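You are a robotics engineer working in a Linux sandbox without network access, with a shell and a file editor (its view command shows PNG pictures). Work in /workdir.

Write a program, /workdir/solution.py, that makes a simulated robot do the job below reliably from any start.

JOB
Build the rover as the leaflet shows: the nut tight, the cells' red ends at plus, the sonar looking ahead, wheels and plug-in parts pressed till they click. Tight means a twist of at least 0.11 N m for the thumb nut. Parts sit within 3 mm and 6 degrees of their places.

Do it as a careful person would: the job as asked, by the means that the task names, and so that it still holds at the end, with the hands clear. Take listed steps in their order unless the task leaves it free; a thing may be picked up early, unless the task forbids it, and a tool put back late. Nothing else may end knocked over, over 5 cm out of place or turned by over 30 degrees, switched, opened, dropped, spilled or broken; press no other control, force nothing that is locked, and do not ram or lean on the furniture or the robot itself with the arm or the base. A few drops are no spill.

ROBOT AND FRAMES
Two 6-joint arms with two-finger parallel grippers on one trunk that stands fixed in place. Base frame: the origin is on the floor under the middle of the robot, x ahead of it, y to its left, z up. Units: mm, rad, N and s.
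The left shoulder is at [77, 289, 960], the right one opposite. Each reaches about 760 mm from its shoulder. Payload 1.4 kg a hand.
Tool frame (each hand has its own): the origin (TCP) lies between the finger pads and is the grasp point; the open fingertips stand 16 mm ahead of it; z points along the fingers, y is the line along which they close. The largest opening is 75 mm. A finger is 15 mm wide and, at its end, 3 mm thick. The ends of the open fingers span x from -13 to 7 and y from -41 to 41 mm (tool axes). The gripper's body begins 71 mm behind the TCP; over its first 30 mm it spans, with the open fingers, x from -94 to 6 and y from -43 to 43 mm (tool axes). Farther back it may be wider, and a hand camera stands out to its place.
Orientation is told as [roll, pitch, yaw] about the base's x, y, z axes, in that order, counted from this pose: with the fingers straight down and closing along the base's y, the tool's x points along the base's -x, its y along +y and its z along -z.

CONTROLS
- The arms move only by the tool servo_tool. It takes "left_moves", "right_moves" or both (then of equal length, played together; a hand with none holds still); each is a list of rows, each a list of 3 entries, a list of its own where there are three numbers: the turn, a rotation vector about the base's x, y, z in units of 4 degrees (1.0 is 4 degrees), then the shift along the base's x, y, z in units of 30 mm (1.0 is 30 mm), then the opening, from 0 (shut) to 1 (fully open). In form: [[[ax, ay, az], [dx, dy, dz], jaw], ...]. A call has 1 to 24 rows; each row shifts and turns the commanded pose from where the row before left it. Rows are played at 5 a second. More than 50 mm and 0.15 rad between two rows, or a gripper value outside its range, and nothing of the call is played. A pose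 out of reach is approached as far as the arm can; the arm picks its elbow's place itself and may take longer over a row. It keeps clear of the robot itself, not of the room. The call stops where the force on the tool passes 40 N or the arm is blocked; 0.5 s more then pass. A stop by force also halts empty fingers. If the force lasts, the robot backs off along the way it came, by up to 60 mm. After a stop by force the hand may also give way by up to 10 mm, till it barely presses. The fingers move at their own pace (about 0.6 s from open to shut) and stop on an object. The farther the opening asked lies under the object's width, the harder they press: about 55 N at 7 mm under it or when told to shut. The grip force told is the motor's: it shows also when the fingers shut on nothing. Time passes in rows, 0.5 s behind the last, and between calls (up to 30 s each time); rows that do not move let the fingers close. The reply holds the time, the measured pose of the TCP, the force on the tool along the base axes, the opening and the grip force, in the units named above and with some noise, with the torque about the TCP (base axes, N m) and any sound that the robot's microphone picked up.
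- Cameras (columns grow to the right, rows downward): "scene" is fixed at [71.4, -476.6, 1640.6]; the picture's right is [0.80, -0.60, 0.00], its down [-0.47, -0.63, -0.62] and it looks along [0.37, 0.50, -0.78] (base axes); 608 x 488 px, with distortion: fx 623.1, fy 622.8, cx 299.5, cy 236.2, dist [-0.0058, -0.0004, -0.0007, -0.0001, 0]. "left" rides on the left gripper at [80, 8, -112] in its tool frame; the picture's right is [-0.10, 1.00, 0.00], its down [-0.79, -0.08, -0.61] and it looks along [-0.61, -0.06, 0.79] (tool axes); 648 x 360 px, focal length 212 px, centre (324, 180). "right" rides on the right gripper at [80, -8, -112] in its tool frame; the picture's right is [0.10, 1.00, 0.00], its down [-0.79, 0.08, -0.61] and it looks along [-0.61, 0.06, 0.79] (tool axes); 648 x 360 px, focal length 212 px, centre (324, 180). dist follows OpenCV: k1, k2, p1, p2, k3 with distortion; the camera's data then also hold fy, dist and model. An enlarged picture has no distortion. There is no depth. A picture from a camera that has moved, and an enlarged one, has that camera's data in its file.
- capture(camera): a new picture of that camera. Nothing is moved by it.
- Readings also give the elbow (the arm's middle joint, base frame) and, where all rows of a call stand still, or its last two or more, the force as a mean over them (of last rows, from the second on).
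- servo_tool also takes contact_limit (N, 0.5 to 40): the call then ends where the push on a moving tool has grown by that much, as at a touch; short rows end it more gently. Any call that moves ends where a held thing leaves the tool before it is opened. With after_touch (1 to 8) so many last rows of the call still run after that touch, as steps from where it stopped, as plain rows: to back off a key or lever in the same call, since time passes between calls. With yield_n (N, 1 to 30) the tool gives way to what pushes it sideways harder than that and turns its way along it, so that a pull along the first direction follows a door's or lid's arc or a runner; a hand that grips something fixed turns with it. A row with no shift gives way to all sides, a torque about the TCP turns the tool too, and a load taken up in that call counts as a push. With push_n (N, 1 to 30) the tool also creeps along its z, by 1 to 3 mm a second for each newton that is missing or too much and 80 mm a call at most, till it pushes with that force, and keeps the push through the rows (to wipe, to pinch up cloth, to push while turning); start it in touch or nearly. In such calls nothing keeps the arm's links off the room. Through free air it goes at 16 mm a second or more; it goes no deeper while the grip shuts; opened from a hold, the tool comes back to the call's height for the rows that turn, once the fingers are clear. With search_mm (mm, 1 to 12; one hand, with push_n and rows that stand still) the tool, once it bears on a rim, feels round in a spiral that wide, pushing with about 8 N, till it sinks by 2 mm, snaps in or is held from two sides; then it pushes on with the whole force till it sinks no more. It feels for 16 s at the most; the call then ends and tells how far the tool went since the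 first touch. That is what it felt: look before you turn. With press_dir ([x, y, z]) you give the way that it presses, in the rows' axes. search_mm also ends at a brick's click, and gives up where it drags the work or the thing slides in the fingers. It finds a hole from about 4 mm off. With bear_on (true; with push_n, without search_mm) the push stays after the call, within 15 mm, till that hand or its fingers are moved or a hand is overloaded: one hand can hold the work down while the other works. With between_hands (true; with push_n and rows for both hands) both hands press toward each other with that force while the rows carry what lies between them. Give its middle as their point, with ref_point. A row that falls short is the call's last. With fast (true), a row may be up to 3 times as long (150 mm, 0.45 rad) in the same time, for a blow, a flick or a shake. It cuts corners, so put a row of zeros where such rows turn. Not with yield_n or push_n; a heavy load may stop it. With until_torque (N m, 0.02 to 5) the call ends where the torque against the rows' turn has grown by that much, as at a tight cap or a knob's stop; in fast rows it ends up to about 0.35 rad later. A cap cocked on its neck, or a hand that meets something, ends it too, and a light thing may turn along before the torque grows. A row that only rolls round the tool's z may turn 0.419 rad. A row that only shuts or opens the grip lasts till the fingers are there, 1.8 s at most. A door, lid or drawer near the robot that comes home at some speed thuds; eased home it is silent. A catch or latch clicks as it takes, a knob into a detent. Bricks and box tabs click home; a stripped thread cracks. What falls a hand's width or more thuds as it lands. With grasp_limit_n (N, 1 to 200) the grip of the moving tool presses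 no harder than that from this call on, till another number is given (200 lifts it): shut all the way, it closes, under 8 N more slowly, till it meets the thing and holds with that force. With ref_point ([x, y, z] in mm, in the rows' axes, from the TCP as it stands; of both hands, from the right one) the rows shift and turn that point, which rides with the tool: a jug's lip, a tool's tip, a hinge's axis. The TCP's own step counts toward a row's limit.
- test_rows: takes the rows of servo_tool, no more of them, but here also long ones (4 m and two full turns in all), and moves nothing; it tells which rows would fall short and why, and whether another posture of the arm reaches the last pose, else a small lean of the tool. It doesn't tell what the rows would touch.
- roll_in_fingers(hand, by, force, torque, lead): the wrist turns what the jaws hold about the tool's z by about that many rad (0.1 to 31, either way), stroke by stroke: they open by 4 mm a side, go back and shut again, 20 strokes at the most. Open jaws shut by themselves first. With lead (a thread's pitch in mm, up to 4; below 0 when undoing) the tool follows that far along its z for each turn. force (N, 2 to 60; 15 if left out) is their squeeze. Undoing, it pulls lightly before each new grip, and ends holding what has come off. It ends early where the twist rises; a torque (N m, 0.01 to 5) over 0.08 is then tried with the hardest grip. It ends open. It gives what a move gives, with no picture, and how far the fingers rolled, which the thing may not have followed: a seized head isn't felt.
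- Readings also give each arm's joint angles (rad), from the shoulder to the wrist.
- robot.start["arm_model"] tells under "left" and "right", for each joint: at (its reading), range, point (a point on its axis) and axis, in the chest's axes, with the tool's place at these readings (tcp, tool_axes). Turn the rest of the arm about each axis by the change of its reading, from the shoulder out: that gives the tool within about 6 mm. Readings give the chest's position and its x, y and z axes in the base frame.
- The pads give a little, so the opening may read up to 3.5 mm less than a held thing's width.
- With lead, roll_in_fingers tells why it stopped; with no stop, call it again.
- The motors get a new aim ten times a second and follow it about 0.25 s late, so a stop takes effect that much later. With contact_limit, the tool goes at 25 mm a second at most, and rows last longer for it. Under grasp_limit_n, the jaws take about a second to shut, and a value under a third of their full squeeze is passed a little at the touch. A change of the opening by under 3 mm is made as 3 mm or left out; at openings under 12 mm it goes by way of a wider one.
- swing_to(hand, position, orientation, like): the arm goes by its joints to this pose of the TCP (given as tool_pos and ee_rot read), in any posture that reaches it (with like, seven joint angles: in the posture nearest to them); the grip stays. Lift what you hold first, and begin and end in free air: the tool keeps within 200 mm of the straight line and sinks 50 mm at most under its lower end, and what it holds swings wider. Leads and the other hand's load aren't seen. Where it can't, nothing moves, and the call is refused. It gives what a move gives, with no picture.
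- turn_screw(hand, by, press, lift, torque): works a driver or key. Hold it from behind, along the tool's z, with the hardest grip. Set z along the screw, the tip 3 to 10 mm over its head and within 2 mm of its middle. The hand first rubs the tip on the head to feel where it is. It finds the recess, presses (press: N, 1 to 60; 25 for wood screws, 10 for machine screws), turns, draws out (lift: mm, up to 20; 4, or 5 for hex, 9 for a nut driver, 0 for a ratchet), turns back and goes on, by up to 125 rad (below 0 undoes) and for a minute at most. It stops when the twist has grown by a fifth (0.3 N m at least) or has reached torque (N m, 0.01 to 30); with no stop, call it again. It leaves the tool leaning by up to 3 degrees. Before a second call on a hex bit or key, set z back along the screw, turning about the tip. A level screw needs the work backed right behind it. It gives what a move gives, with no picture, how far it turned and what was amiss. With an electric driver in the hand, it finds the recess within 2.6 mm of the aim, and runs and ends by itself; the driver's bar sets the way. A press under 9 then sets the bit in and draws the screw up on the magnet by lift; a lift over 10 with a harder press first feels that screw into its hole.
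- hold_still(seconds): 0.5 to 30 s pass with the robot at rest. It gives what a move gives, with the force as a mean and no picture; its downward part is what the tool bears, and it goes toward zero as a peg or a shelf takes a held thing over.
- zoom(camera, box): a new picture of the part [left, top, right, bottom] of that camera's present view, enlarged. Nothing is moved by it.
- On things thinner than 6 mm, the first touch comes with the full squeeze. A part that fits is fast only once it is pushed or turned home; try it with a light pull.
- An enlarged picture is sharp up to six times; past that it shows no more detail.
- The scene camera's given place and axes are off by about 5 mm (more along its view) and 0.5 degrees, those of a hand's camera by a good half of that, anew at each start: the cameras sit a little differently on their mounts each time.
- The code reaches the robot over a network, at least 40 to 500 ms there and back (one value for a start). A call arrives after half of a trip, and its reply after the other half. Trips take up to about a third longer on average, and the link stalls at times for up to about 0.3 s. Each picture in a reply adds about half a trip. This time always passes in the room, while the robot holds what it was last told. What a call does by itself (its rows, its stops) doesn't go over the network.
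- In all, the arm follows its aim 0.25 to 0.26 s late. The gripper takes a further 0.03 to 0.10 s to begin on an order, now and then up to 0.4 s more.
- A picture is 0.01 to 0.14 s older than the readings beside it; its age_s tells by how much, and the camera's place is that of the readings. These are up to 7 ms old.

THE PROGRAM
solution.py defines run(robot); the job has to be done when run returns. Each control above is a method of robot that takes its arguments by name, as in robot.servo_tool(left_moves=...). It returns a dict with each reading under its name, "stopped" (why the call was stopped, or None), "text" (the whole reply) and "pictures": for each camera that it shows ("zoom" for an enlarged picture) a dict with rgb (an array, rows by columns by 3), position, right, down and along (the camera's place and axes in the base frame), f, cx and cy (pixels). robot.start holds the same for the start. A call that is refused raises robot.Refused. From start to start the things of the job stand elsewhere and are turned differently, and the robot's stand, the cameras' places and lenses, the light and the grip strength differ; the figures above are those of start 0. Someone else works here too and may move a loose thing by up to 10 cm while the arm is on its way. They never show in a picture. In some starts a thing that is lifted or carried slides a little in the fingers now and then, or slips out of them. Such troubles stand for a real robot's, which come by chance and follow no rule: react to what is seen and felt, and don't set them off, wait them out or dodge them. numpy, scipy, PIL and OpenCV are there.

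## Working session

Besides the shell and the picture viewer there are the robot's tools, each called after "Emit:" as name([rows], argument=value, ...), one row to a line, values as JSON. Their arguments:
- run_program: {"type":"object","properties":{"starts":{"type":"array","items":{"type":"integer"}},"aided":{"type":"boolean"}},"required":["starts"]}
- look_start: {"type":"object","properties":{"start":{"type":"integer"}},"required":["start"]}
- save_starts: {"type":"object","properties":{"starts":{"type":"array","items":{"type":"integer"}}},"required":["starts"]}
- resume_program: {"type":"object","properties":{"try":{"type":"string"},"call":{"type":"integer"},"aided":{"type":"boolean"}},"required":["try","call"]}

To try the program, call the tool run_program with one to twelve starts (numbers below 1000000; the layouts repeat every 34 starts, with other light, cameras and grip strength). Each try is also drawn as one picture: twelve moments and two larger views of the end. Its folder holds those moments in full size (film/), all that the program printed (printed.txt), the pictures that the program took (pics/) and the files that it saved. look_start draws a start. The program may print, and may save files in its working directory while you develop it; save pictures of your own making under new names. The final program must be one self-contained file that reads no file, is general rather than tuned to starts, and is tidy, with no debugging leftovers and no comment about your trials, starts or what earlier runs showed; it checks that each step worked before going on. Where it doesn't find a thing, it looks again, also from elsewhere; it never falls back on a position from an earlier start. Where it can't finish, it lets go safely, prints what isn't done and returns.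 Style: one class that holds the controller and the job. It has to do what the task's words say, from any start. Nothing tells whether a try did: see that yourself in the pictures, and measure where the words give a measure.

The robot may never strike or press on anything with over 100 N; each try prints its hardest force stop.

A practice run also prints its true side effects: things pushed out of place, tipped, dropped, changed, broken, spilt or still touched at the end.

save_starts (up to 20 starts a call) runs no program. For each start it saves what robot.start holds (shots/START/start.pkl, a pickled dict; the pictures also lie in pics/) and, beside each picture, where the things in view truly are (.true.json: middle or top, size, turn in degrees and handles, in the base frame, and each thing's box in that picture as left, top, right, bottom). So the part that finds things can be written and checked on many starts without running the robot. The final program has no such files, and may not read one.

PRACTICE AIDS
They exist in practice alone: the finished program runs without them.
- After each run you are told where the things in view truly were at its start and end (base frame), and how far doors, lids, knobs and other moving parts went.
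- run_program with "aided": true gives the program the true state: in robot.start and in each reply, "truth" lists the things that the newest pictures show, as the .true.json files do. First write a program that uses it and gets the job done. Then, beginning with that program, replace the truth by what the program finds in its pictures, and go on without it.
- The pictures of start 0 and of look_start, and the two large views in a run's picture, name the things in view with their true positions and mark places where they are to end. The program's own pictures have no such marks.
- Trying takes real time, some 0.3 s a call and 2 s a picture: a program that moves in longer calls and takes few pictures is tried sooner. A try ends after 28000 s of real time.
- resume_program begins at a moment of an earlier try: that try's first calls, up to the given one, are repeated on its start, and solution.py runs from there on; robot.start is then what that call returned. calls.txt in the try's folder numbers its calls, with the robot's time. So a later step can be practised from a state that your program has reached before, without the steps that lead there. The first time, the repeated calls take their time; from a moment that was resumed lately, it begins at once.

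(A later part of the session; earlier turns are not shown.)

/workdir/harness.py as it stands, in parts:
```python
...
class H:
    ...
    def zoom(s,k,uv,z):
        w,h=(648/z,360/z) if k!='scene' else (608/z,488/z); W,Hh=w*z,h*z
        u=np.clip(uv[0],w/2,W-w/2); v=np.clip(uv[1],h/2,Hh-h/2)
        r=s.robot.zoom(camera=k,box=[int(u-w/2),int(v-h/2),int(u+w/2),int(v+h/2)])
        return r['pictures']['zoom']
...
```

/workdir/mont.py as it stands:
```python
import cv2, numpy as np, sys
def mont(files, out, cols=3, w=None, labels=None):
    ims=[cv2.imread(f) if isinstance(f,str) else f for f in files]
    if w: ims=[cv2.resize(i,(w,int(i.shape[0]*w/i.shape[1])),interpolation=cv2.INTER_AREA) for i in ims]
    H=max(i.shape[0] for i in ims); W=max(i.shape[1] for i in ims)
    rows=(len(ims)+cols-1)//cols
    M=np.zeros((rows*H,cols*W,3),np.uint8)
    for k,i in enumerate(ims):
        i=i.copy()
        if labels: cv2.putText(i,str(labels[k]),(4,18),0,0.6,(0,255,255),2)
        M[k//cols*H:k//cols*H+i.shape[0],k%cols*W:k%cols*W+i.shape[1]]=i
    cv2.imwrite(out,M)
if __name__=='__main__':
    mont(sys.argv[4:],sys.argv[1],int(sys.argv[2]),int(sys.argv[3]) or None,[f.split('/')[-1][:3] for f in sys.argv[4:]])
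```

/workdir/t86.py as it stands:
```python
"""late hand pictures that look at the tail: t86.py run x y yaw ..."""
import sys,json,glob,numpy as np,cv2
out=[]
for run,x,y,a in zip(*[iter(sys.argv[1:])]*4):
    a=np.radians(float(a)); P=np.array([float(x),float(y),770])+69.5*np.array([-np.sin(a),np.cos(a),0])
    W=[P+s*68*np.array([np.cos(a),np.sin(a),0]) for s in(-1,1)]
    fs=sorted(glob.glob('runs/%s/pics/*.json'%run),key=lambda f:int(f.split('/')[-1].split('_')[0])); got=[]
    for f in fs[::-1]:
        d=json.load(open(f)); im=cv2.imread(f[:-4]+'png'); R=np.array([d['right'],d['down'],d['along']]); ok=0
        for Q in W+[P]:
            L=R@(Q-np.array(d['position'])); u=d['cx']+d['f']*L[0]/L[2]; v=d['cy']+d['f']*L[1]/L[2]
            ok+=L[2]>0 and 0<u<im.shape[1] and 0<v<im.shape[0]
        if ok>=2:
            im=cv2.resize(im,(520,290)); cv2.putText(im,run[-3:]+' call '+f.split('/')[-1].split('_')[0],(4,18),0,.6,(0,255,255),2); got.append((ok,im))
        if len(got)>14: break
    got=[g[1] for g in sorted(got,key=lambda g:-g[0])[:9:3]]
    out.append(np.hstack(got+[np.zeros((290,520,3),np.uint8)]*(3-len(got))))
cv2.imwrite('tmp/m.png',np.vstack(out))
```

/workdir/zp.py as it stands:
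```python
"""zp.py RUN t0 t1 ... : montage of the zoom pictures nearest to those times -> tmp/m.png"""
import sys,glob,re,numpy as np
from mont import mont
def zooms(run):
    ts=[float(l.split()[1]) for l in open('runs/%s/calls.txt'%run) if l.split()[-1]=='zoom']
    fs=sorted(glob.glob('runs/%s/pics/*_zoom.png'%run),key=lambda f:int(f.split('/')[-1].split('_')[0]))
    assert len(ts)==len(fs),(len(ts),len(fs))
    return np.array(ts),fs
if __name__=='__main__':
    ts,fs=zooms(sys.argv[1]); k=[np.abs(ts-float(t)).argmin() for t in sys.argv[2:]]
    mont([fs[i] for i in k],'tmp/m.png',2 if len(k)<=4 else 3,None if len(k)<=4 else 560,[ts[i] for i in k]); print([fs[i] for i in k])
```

View /workdir/runs/086_start181/film.png

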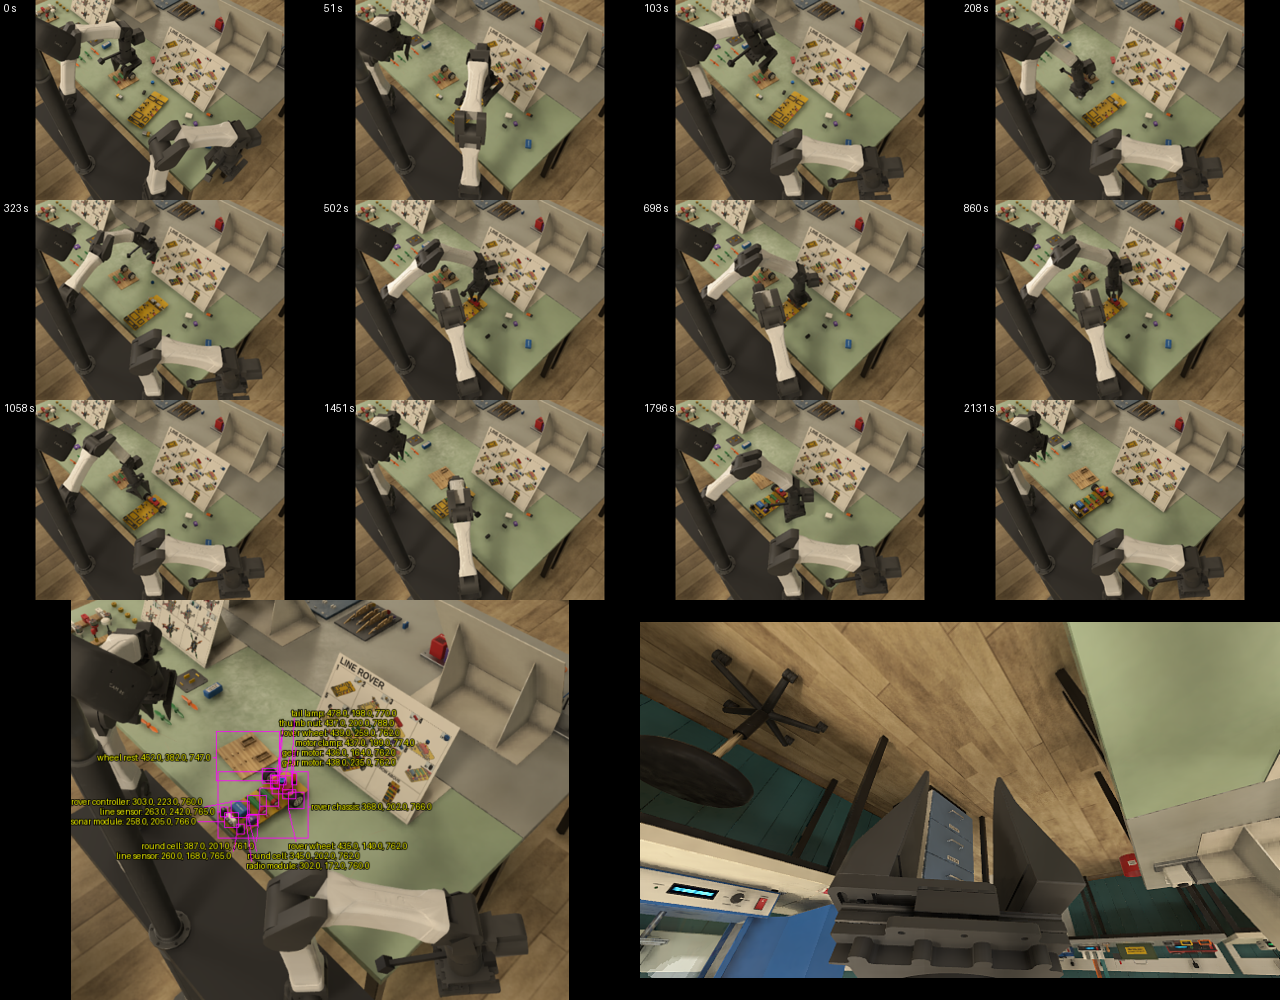

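```bash
cd /workdir; python3 t86.py 086_start176 361 92 -90 086_start181 368 202 -92 086_start180 387 103 -79; head -3 runs/086_start180/calls.txt; grep -n -i -E "stop|force" runs/086_start180/calls.txt runs/086_start173/calls.txt | head; grep -n swing_to runs/086_start180/calls.txt | wc -l; ls runs/086_start180/film runs/086_start173/film
```

```text
1 0.8 s swing_to
2 1.7 s swing_to
3 2.6 s swing_to
119
runs/086_start173/film:
00_0s.png
01_56s.png
02_102s.png
03_214s.png
04_343s.png
05_532s.png
06_730s.png
07_901s.png
08_1109s.png
09_1516s.png
10_1867s.png
11_2223s.png

runs/086_start180/film:
00_0s.png
01_55s.png
02_109s.png
03_176s.png
04_281s.png
05_440s.png
06_683s.png
07_848s.png
08_1045s.png
09_1290s.png
10_1593s.png
11_1942s.png
```

View /workdir/tmp/m.png

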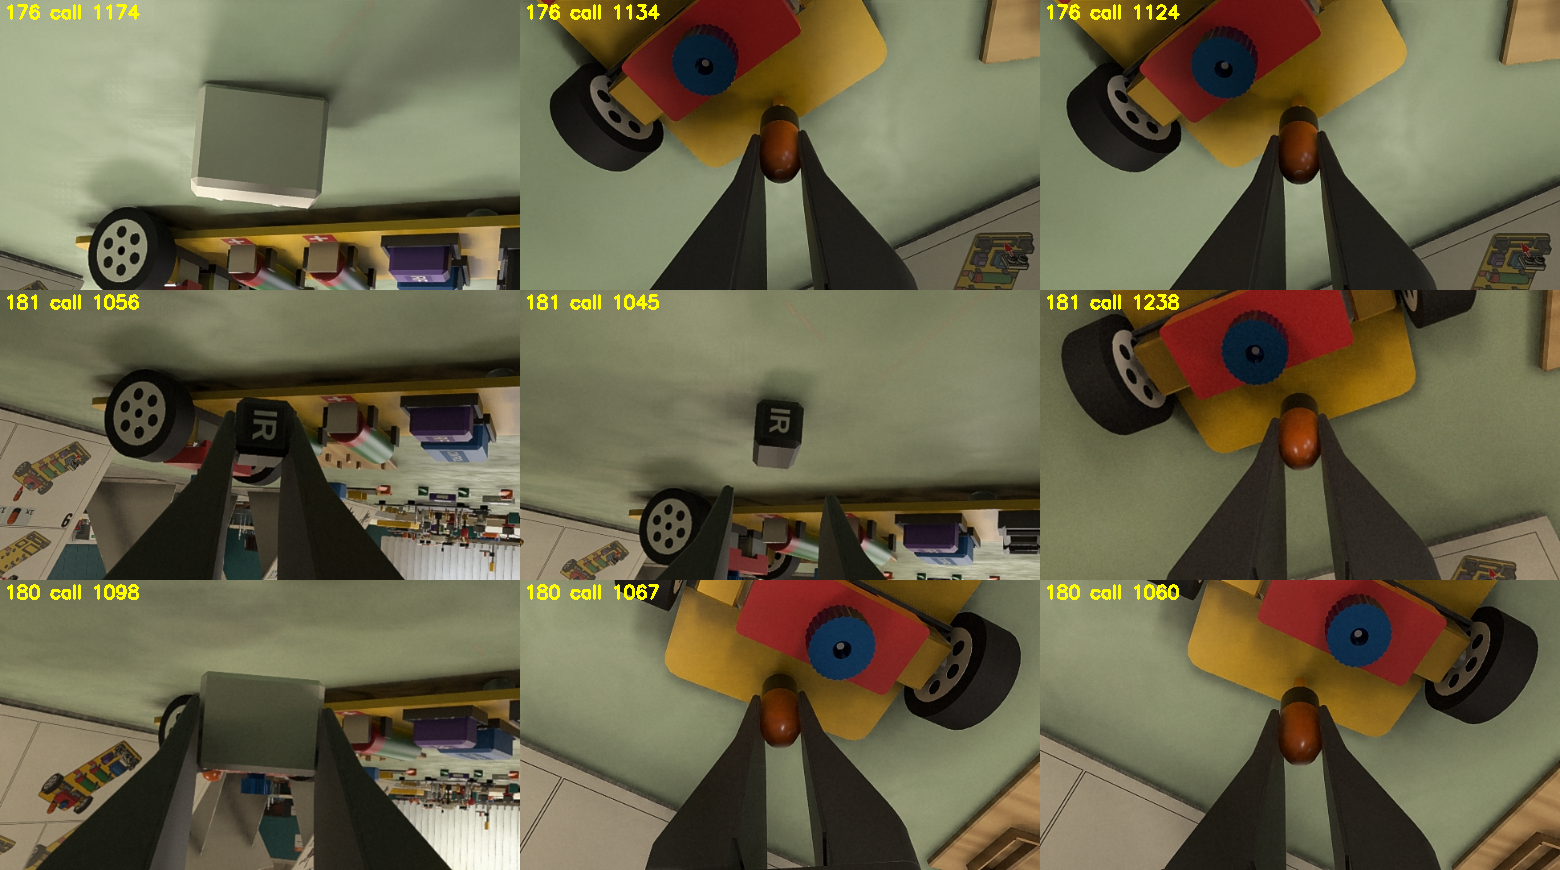

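```bash
cd /workdir; cat > t92.py <<'EOF'
import sys
L=[l.split() for l in open('runs/%s/calls.txt'%sys.argv[1])]
t=[float(l[1]) for l in L]; k=[l[3] for l in L]
for i in range(3,len(L)-3):
    if k[i]=='swing_to' and k[i-1]==k[i-2]=='servo_tool' and 1.2<t[i-1]-t[i-2]<2.2 and k[i+1]=='servo_tool' and 1.7<t[i+1]-t[i]<2.8 and t[i]>float(sys.argv[2]):
        print(i+1,t[i],' '.join('%s%.1f'%(k[j][:2],t[j]-t[j-1]) for j in range(i-6,i+6)))
EOF
python3 t92.py 086_start180 600; echo; python3 t92.py 086_start173 1300
```

```text
936 1536.2 zo0.1 se2.3 zo0.1 sw0.8 se4.2 se1.4 sw0.8 se2.0 se1.9 sw0.9 se2.4 zo0.0
939 1541.0 sw0.8 se4.2 se1.4 sw0.8 se2.0 se1.9 sw0.9 se2.4 zo0.0 sw1.1 se2.2 zo0.1
975 1606.0 se3.4 se3.1 se3.2 se3.3 se2.5 se1.4 sw0.8 se2.0 sw0.8 se2.4 zo0.1 sw1.1
```

```bash
cd /workdir; python3 - <<'EOF'
L=[l.split() for l in open('runs/086_start180/calls.txt')]
t=[float(l[1]) for l in L]; k=[l[3] for l in L]
print(' '.join(('\n[%.0f]'%t[j] if j%20==0 else '')+'%s%.1f'%(k[j][:2],t[j]-t[j-1]) for j in range(1,len(L)) if 840<t[j]<1200))
EOF
python3 zp.py 086_start173 1530 1545 1553 1570 1578 1584 1610 1625 1650
```

```text
se2.2 
[842]se1.6 se1.4 se1.6 se1.4 se1.5 se1.5 se1.5 se1.5 se1.5 se1.4 se2.1 sw0.9 se5.3 se1.8 se2.1 se1.8 zo0.2 sw1.2 se5.5 se1.8 
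[879]sw0.9 se3.9 zo0.1 se1.9 se1.8 se1.9 zo0.1 se2.0 se2.1 zo0.1 se2.4 zo0.2 sw1.0 se5.4 se3.5 zo0.1 se2.1 zo0.2 se2.1 zo0.1 
[910]zo0.4 se2.0 se1.3 se2.1 zo0.1 zo0.4 se2.1 zo0.1 zo0.4 se2.1 zo0.1 se3.3 zo0.1 se2.3 zo0.2 se2.3 se1.4 se1.9 zo0.2 sw1.8 
[938]se3.7 zo0.1 se1.9 se1.8 se1.9 se1.9 se1.8 zo0.2 se2.0 se2.0 zo0.1 se2.5 zo0.1 sw1.0 se3.5 se1.3 se1.0 se0.9 se0.8 sw0.9 
[966]se2.1 sw1.1 se2.8 zo0.2 se1.8 se2.2 se1.3 se2.0 se1.5 se1.9 zo0.1 sw1.1 se2.9 zo0.1 sw1.3 se3.0 zo0.1 se2.1 se1.8 se1.9 
[996]zo0.1 se2.0 se1.9 se2.1 zo0.1 se2.4 zo0.2 sw1.0 se2.4 zo0.2 se2.1 zo0.1 zo0.4 se2.0 se1.5 se2.0 zo0.2 zo0.3 se2.1 zo0.1 
[1021]se2.1 zo0.1 se2.1 zo0.1 zo0.4 se2.1 zo0.1 se3.3 zo0.1 se3.3 zo0.2 se2.2 zo0.2 se2.3 se1.4 se2.0 zo0.1 sw1.3 se3.0 zo0.2 
[1046]sw1.2 se3.3 zo0.1 sw2.2 se1.3 sw0.9 se4.4 se2.1 se1.9 zo0.1 se3.3 sw0.9 se5.5 se1.4 se2.1 se1.9 zo0.1 se3.4 se1.9 se2.3 
[1086]te0.1 se4.1 te0.1 se4.1 te0.2 se4.2 te0.2 se4.4 te0.2 se4.4 se2.1 se2.1 se1.6 se2.3 se2.1 se2.0 sw1.0 se5.3 sw0.9 se4.9 
[1132]zo0.1 sw1.2 se2.5 zo0.1 sw1.3 se4.7 zo0.1 se1.8 se1.6 se1.9 zo0.2 se3.2 zo0.2 se2.4 zo0.2 sw1.0 se3.8 zo0.2 se1.9 zo0.1 
[1162]se2.1 zo0.2 se2.1 se3.4 zo0.2 se1.9 se1.2 se3.3 se3.3 se2.0 se1.5 se1.8 sw1.0 se4.0 zo0.2 se1.8 se1.7 se1.8 zo0.2 se3.0 
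[1199]se1.9
['runs/086_start173/pics/996_zoom.png', 'runs/086_start173/pics/1005_zoom.png', 'runs/086_start173/pics/1011_zoom.png', 'runs/086_start173/pics/1022_zoom.png', 'runs/086_start173/pics/1025_zoom.png', 'runs/086_start173/pics/1028_zoom.png', 'runs/086_start173/pics/1044_zoom.png', 'runs/086_start173/pics/1050_zoom.png', 'runs/086_start173/pics/1066_zoom.png']
```

View /workdir/tmp/m.png

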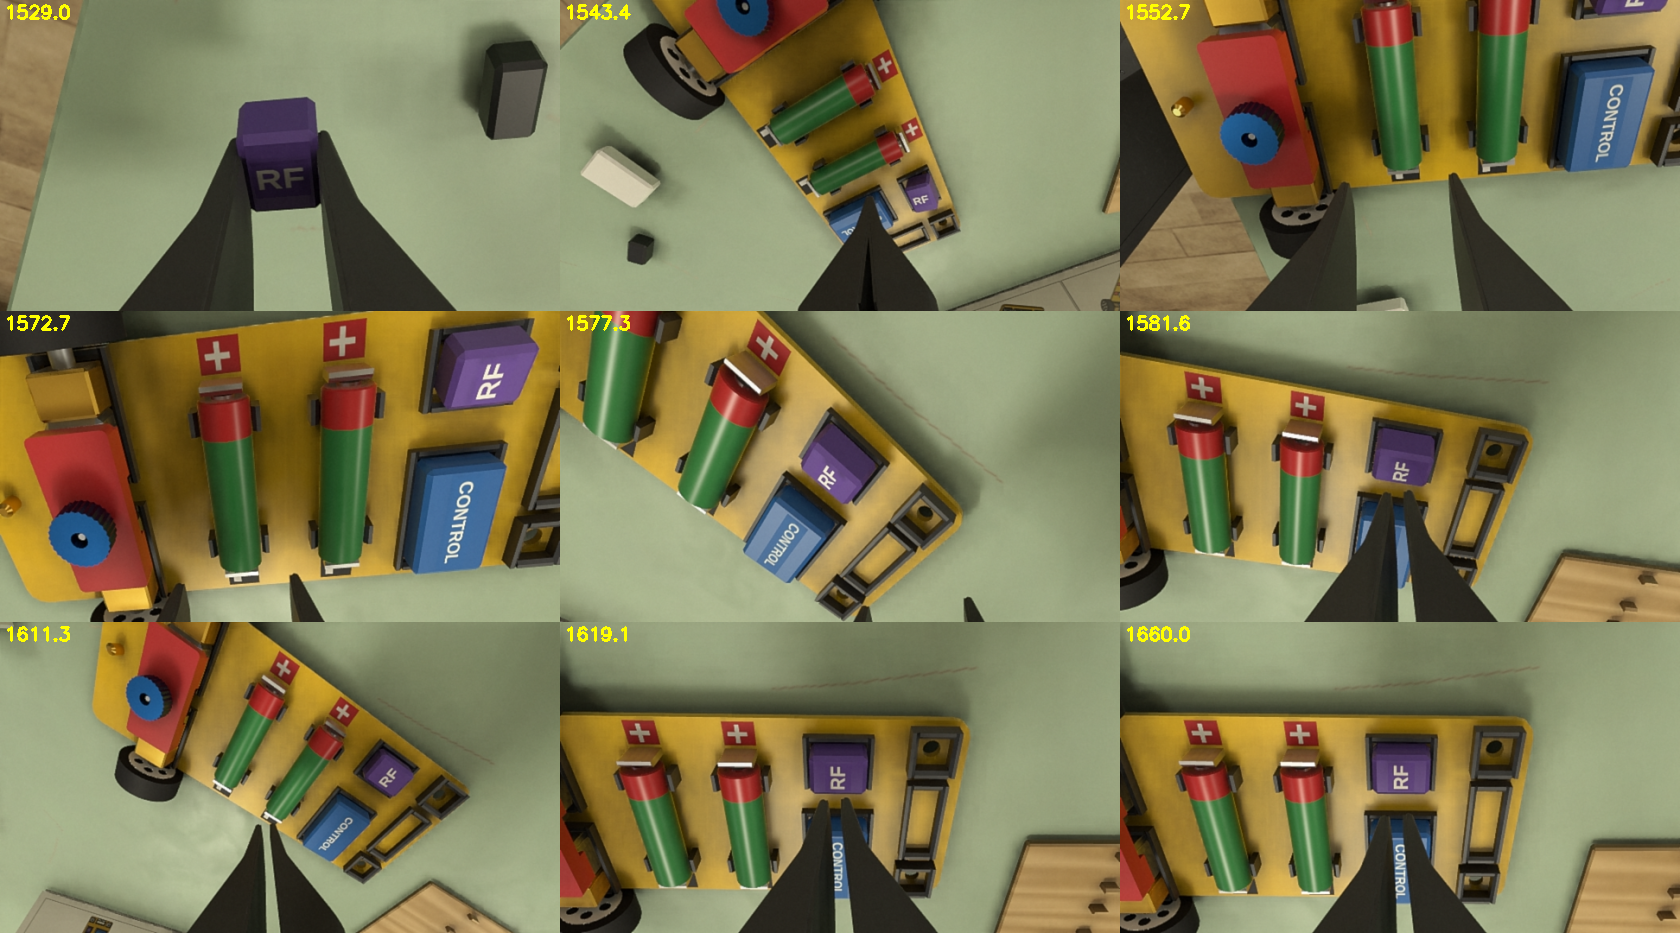

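```bash
cd /workdir; python3 zp.py 086_start180 934 942 951 955.5 958 970 981 985 989
```

```text
['runs/086_start180/pics/572_zoom.png', 'runs/086_start180/pics/575_zoom.png', 'runs/086_start180/pics/585_zoom.png', 'runs/086_start180/pics/587_zoom.png', 'runs/086_start180/pics/587_zoom.png', 'runs/086_start180/pics/598_zoom.png', 'runs/086_start180/pics/605_zoom.png', 'runs/086_start180/pics/608_zoom.png', 'runs/086_start180/pics/611_zoom.png']
```

View /workdir/tmp/m.png

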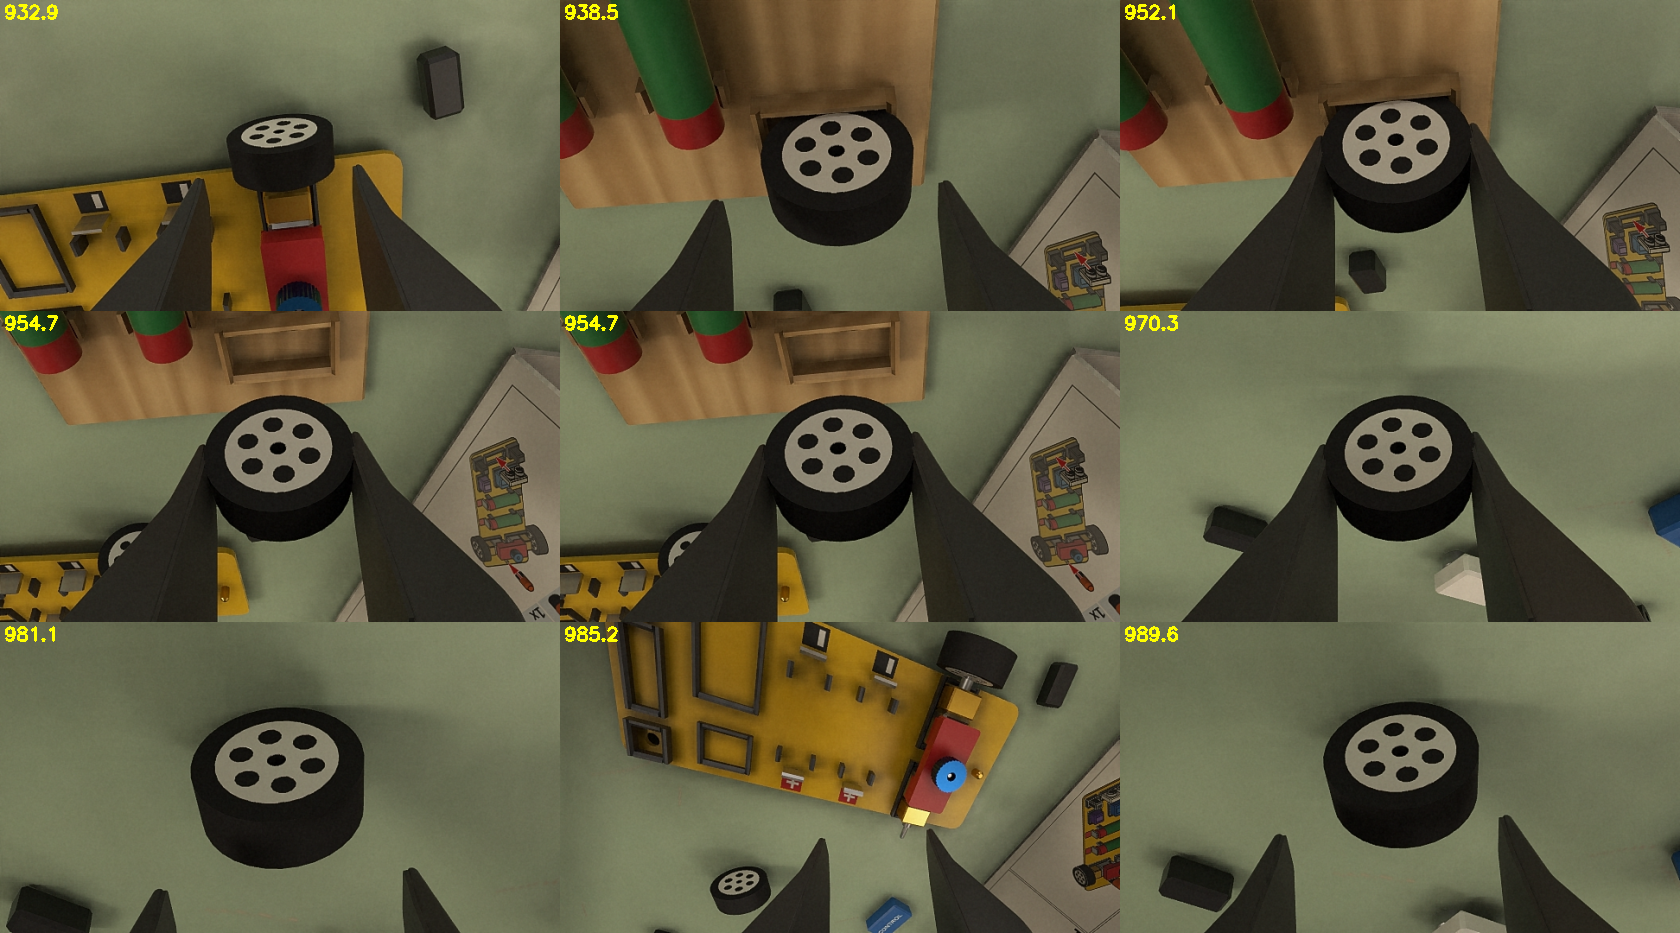

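```bash
cd /workdir; awk '$2>950 && $2<972' runs/086_start180/calls.txt; cat > x_look.py <<'EOF'
import numpy as np
def run(robot):
    s=robot.start
    print({k:(np.round(v,2).tolist() if not isinstance(v,str) else v) for k,v in s.items() if k.startswith(('left','right','clock','stopped')) and v is not None})
    print(s.get('text','')[:400])
    for c in ('scene','left','right'): robot.capture(camera=c)
    robot.zoom(camera='scene',box=[120,60,420,300])
    print(robot.hold_still(seconds=1)['text'][:500])
EOF
cp x_look.py solution.py
```

```text
530 952.0 s servo_tool
531 952.1 s zoom
532 954.6 s servo_tool
533 954.7 s zoom
534 955.7 s swing_to
535 959.2 s servo_tool
536 960.5 s servo_tool
537 961.5 s servo_tool
538 962.4 s servo_tool
539 963.2 s servo_tool
540 964.1 s swing_to
541 966.2 s servo_tool
542 967.3 s swing_to
543 970.1 s servo_tool
544 970.3 s zoom
```

Emit:
resume_program(try="086_start180", call=535)

```text
start 180: the program ran to its end; ended at 962 s after 5 calls; force stops 1, the hardest at 40 N; side effects: liner wheel right is still touched; picture: runs/087_start180/film.png
truly, at the start (base frame, mm): rover chassis middle [391.0, 89.0, 766.0], turned -80.0 degrees; gear motor middle [305.0, 210.0, 750.0], turned -115.0 degrees; gear motor middle [362.0, -80.0, 750.0], turned -77.0 degrees; motor clamp middle [673.0, 376.0, 746.0], turned -26.0 degrees; rover wheel middle [498.0, 399.0, 768.0], turned -167.0 degrees; round cell middle [467.0, 350.0, 755.0], turned -77.0 degrees; line sensor middle [516.0, 197.0, 747.0], turned -16.0 degrees; rover wheel middle [516.0, 321.0, 768.0], turned -167.0 degrees; round cell middle [428.0, 341.0, 755.0], turned -77.0 degrees; line sensor middle [328.0, -146.0, 747.0], turned 161.0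 degrees; thumb nut middle [442.0, 187.0, 747.0], turned -169.0 degrees; rover controller middle [521.0, -44.0, 748.0], turned 77.0 degrees; radio module middle [469.0, -269.0, 748.0], turned -18.0 degrees; sonar module middle [452.0, -136.0, 750.0], turned -8.0 degrees; tail lamp middle [582.0, -163.0, 748.0], turned -117.0 degrees; wheel rest middle [473.0, 352.0, 747.0], turned -77.0 degrees
truly, at the end (base frame, mm): rover chassis middle [392.0, 99.0, 766.0], turned -78.0 degrees; gear motor middle [467.0, 77.0, 762.0], turned 96.0 degrees; gear motor middle [453.0, 147.0, 762.0], turned 101.0 degrees; motor clamp middle [460.0, 112.0, 774.0], turned -79.0 degrees; rover wheel middle [448.0, 173.0, 762.0], turned 12.0 degrees; round cell middle [467.0, 350.0, 755.0], turned -77.0 degrees; line sensor middle [516.0, 197.0, 747.0], turned -16.0 degrees; rover wheel middle [451.0, 35.0, 762.0], turned -174.0 degrees; round cell middle [428.0, 341.0, 755.0], turned -77.0 degrees; line sensor middle [328.0, -146.0, 747.0], turned 161.0 degrees; thumb nut middle [460.0, 113.0, 788.0], turned 88.0 degrees; rover controller middle [521.0, -44.0, 748.0], turned 77.0 degrees; radio module middle [469.0, -269.0, 748.0], turned -18.0 degrees; sonar module middle [452.0, -136.0, 750.0], turned -8.0 degrees; tail lamp middle [582.0, -163.0, 748.0], turned -117.0 degrees; leaflet middle [696.0, 112.0, 873.0], turned -91.0 degrees
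{'stopped': 'stopped in row 14 (left hand): the force on the tool passed its limit at 40 N (the readings are from after the stop); the commanded pose is now the measured one', 'clock': 959.2, 'left_tool_pos': [454.8, 39.8, 773.4], 'left_ee_rot': [-0.39, -0.24, -1.31], 'left_wrist_force': [0.5, -0.3, 0.1], 'left_mean force': [0.0, -0.27, 3.18], 'left_moment': [-0.03, -0.01, -0.02], 'left_width': 42.2, 'left_grasp_force': 53.1, 'left_joint angles': [0.5, 1.38, 0.0, 0.44, 1.45, 1.14, -0.88], 'left_elbow': [305.0, 166.0, 1010.0], 'right_tool_pos': [233.4, -468.3, 960.1], 'right_ee_rot': [-0.04, -0.18, -0.74], 'right_wrist_force': [1.0, -0.5, 0.4], 'right_mean force': [0.37, -0.52, 0.03], 'right_moment': [0.02, 0.01, -0.02], 'right_width': 0.0, 'right_grasp_force': 39.7, 'right_joint angles': [-0.74, -0.12, 0.0, 2.0, 1.08, 1.61, -0.01], 'right_elbow': [53.0, -293.1, 1221.9], "left joints allow a turn about the tool's z of": [1.05, 0.0], 'stopped in row 14 (left hand)': 'the force on the tool passed its limit at 40 N (the readings are from after the stop); the commanded pose is now the measured one'}
clock: 959.2
left_tool_pos: [454.8, 39.8, 773.4]
left_ee_rot: [-0.388, -0.235, -1.311]
left_wrist_force: [0.5, -0.3, 0.1]
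left_mean force: [0.0, -0.27, 3.18]
left_moment: [-0.03, -0.01, -0.02]
left_width: 42.2
left_grasp_force: 53.1
left_joint angles: [0.501, 1.381, 0.0, 0.445, 1.452, 1.14, -0.885]
left_elbow: [305.0, 166.0, 1010.0]
right_tool_pos: [233.4, -468.3, 960.1]
right_ee_rot: [-0.037, -0.
clock: 961.7
left_tool_pos: [454.8, 39.8, 773.4]
left_ee_rot: [-0.388, -0.235, -1.311]
left_wrist_force: [-0.3, -0.3, 0.9]
left_mean force: [0.51, -0.07, 0.31]
left_moment: [0.01, 0.01, -0.03]
left_width: 42.2
left_grasp_force: 53.0
left_joint angles: [0.501, 1.381, 0.0, 0.445, 1.452, 1.14, -0.885]
left_elbow: [305.0, 166.0, 1010.0]
right_tool_pos: [233.4, -468.4, 960.1]
right_ee_rot: [-0.037, -0.181, -0.738]
right_wrist_force: [0.9, -0.9, -0.2]
right_mean force: [-0.05, 0.12, 0.1]
right_moment:
```

```bash
cd /workdir; cp final_086.py solution.py; cmp solution.py runs/086_start180/solution.py && echo identical
```

```text
identical
```

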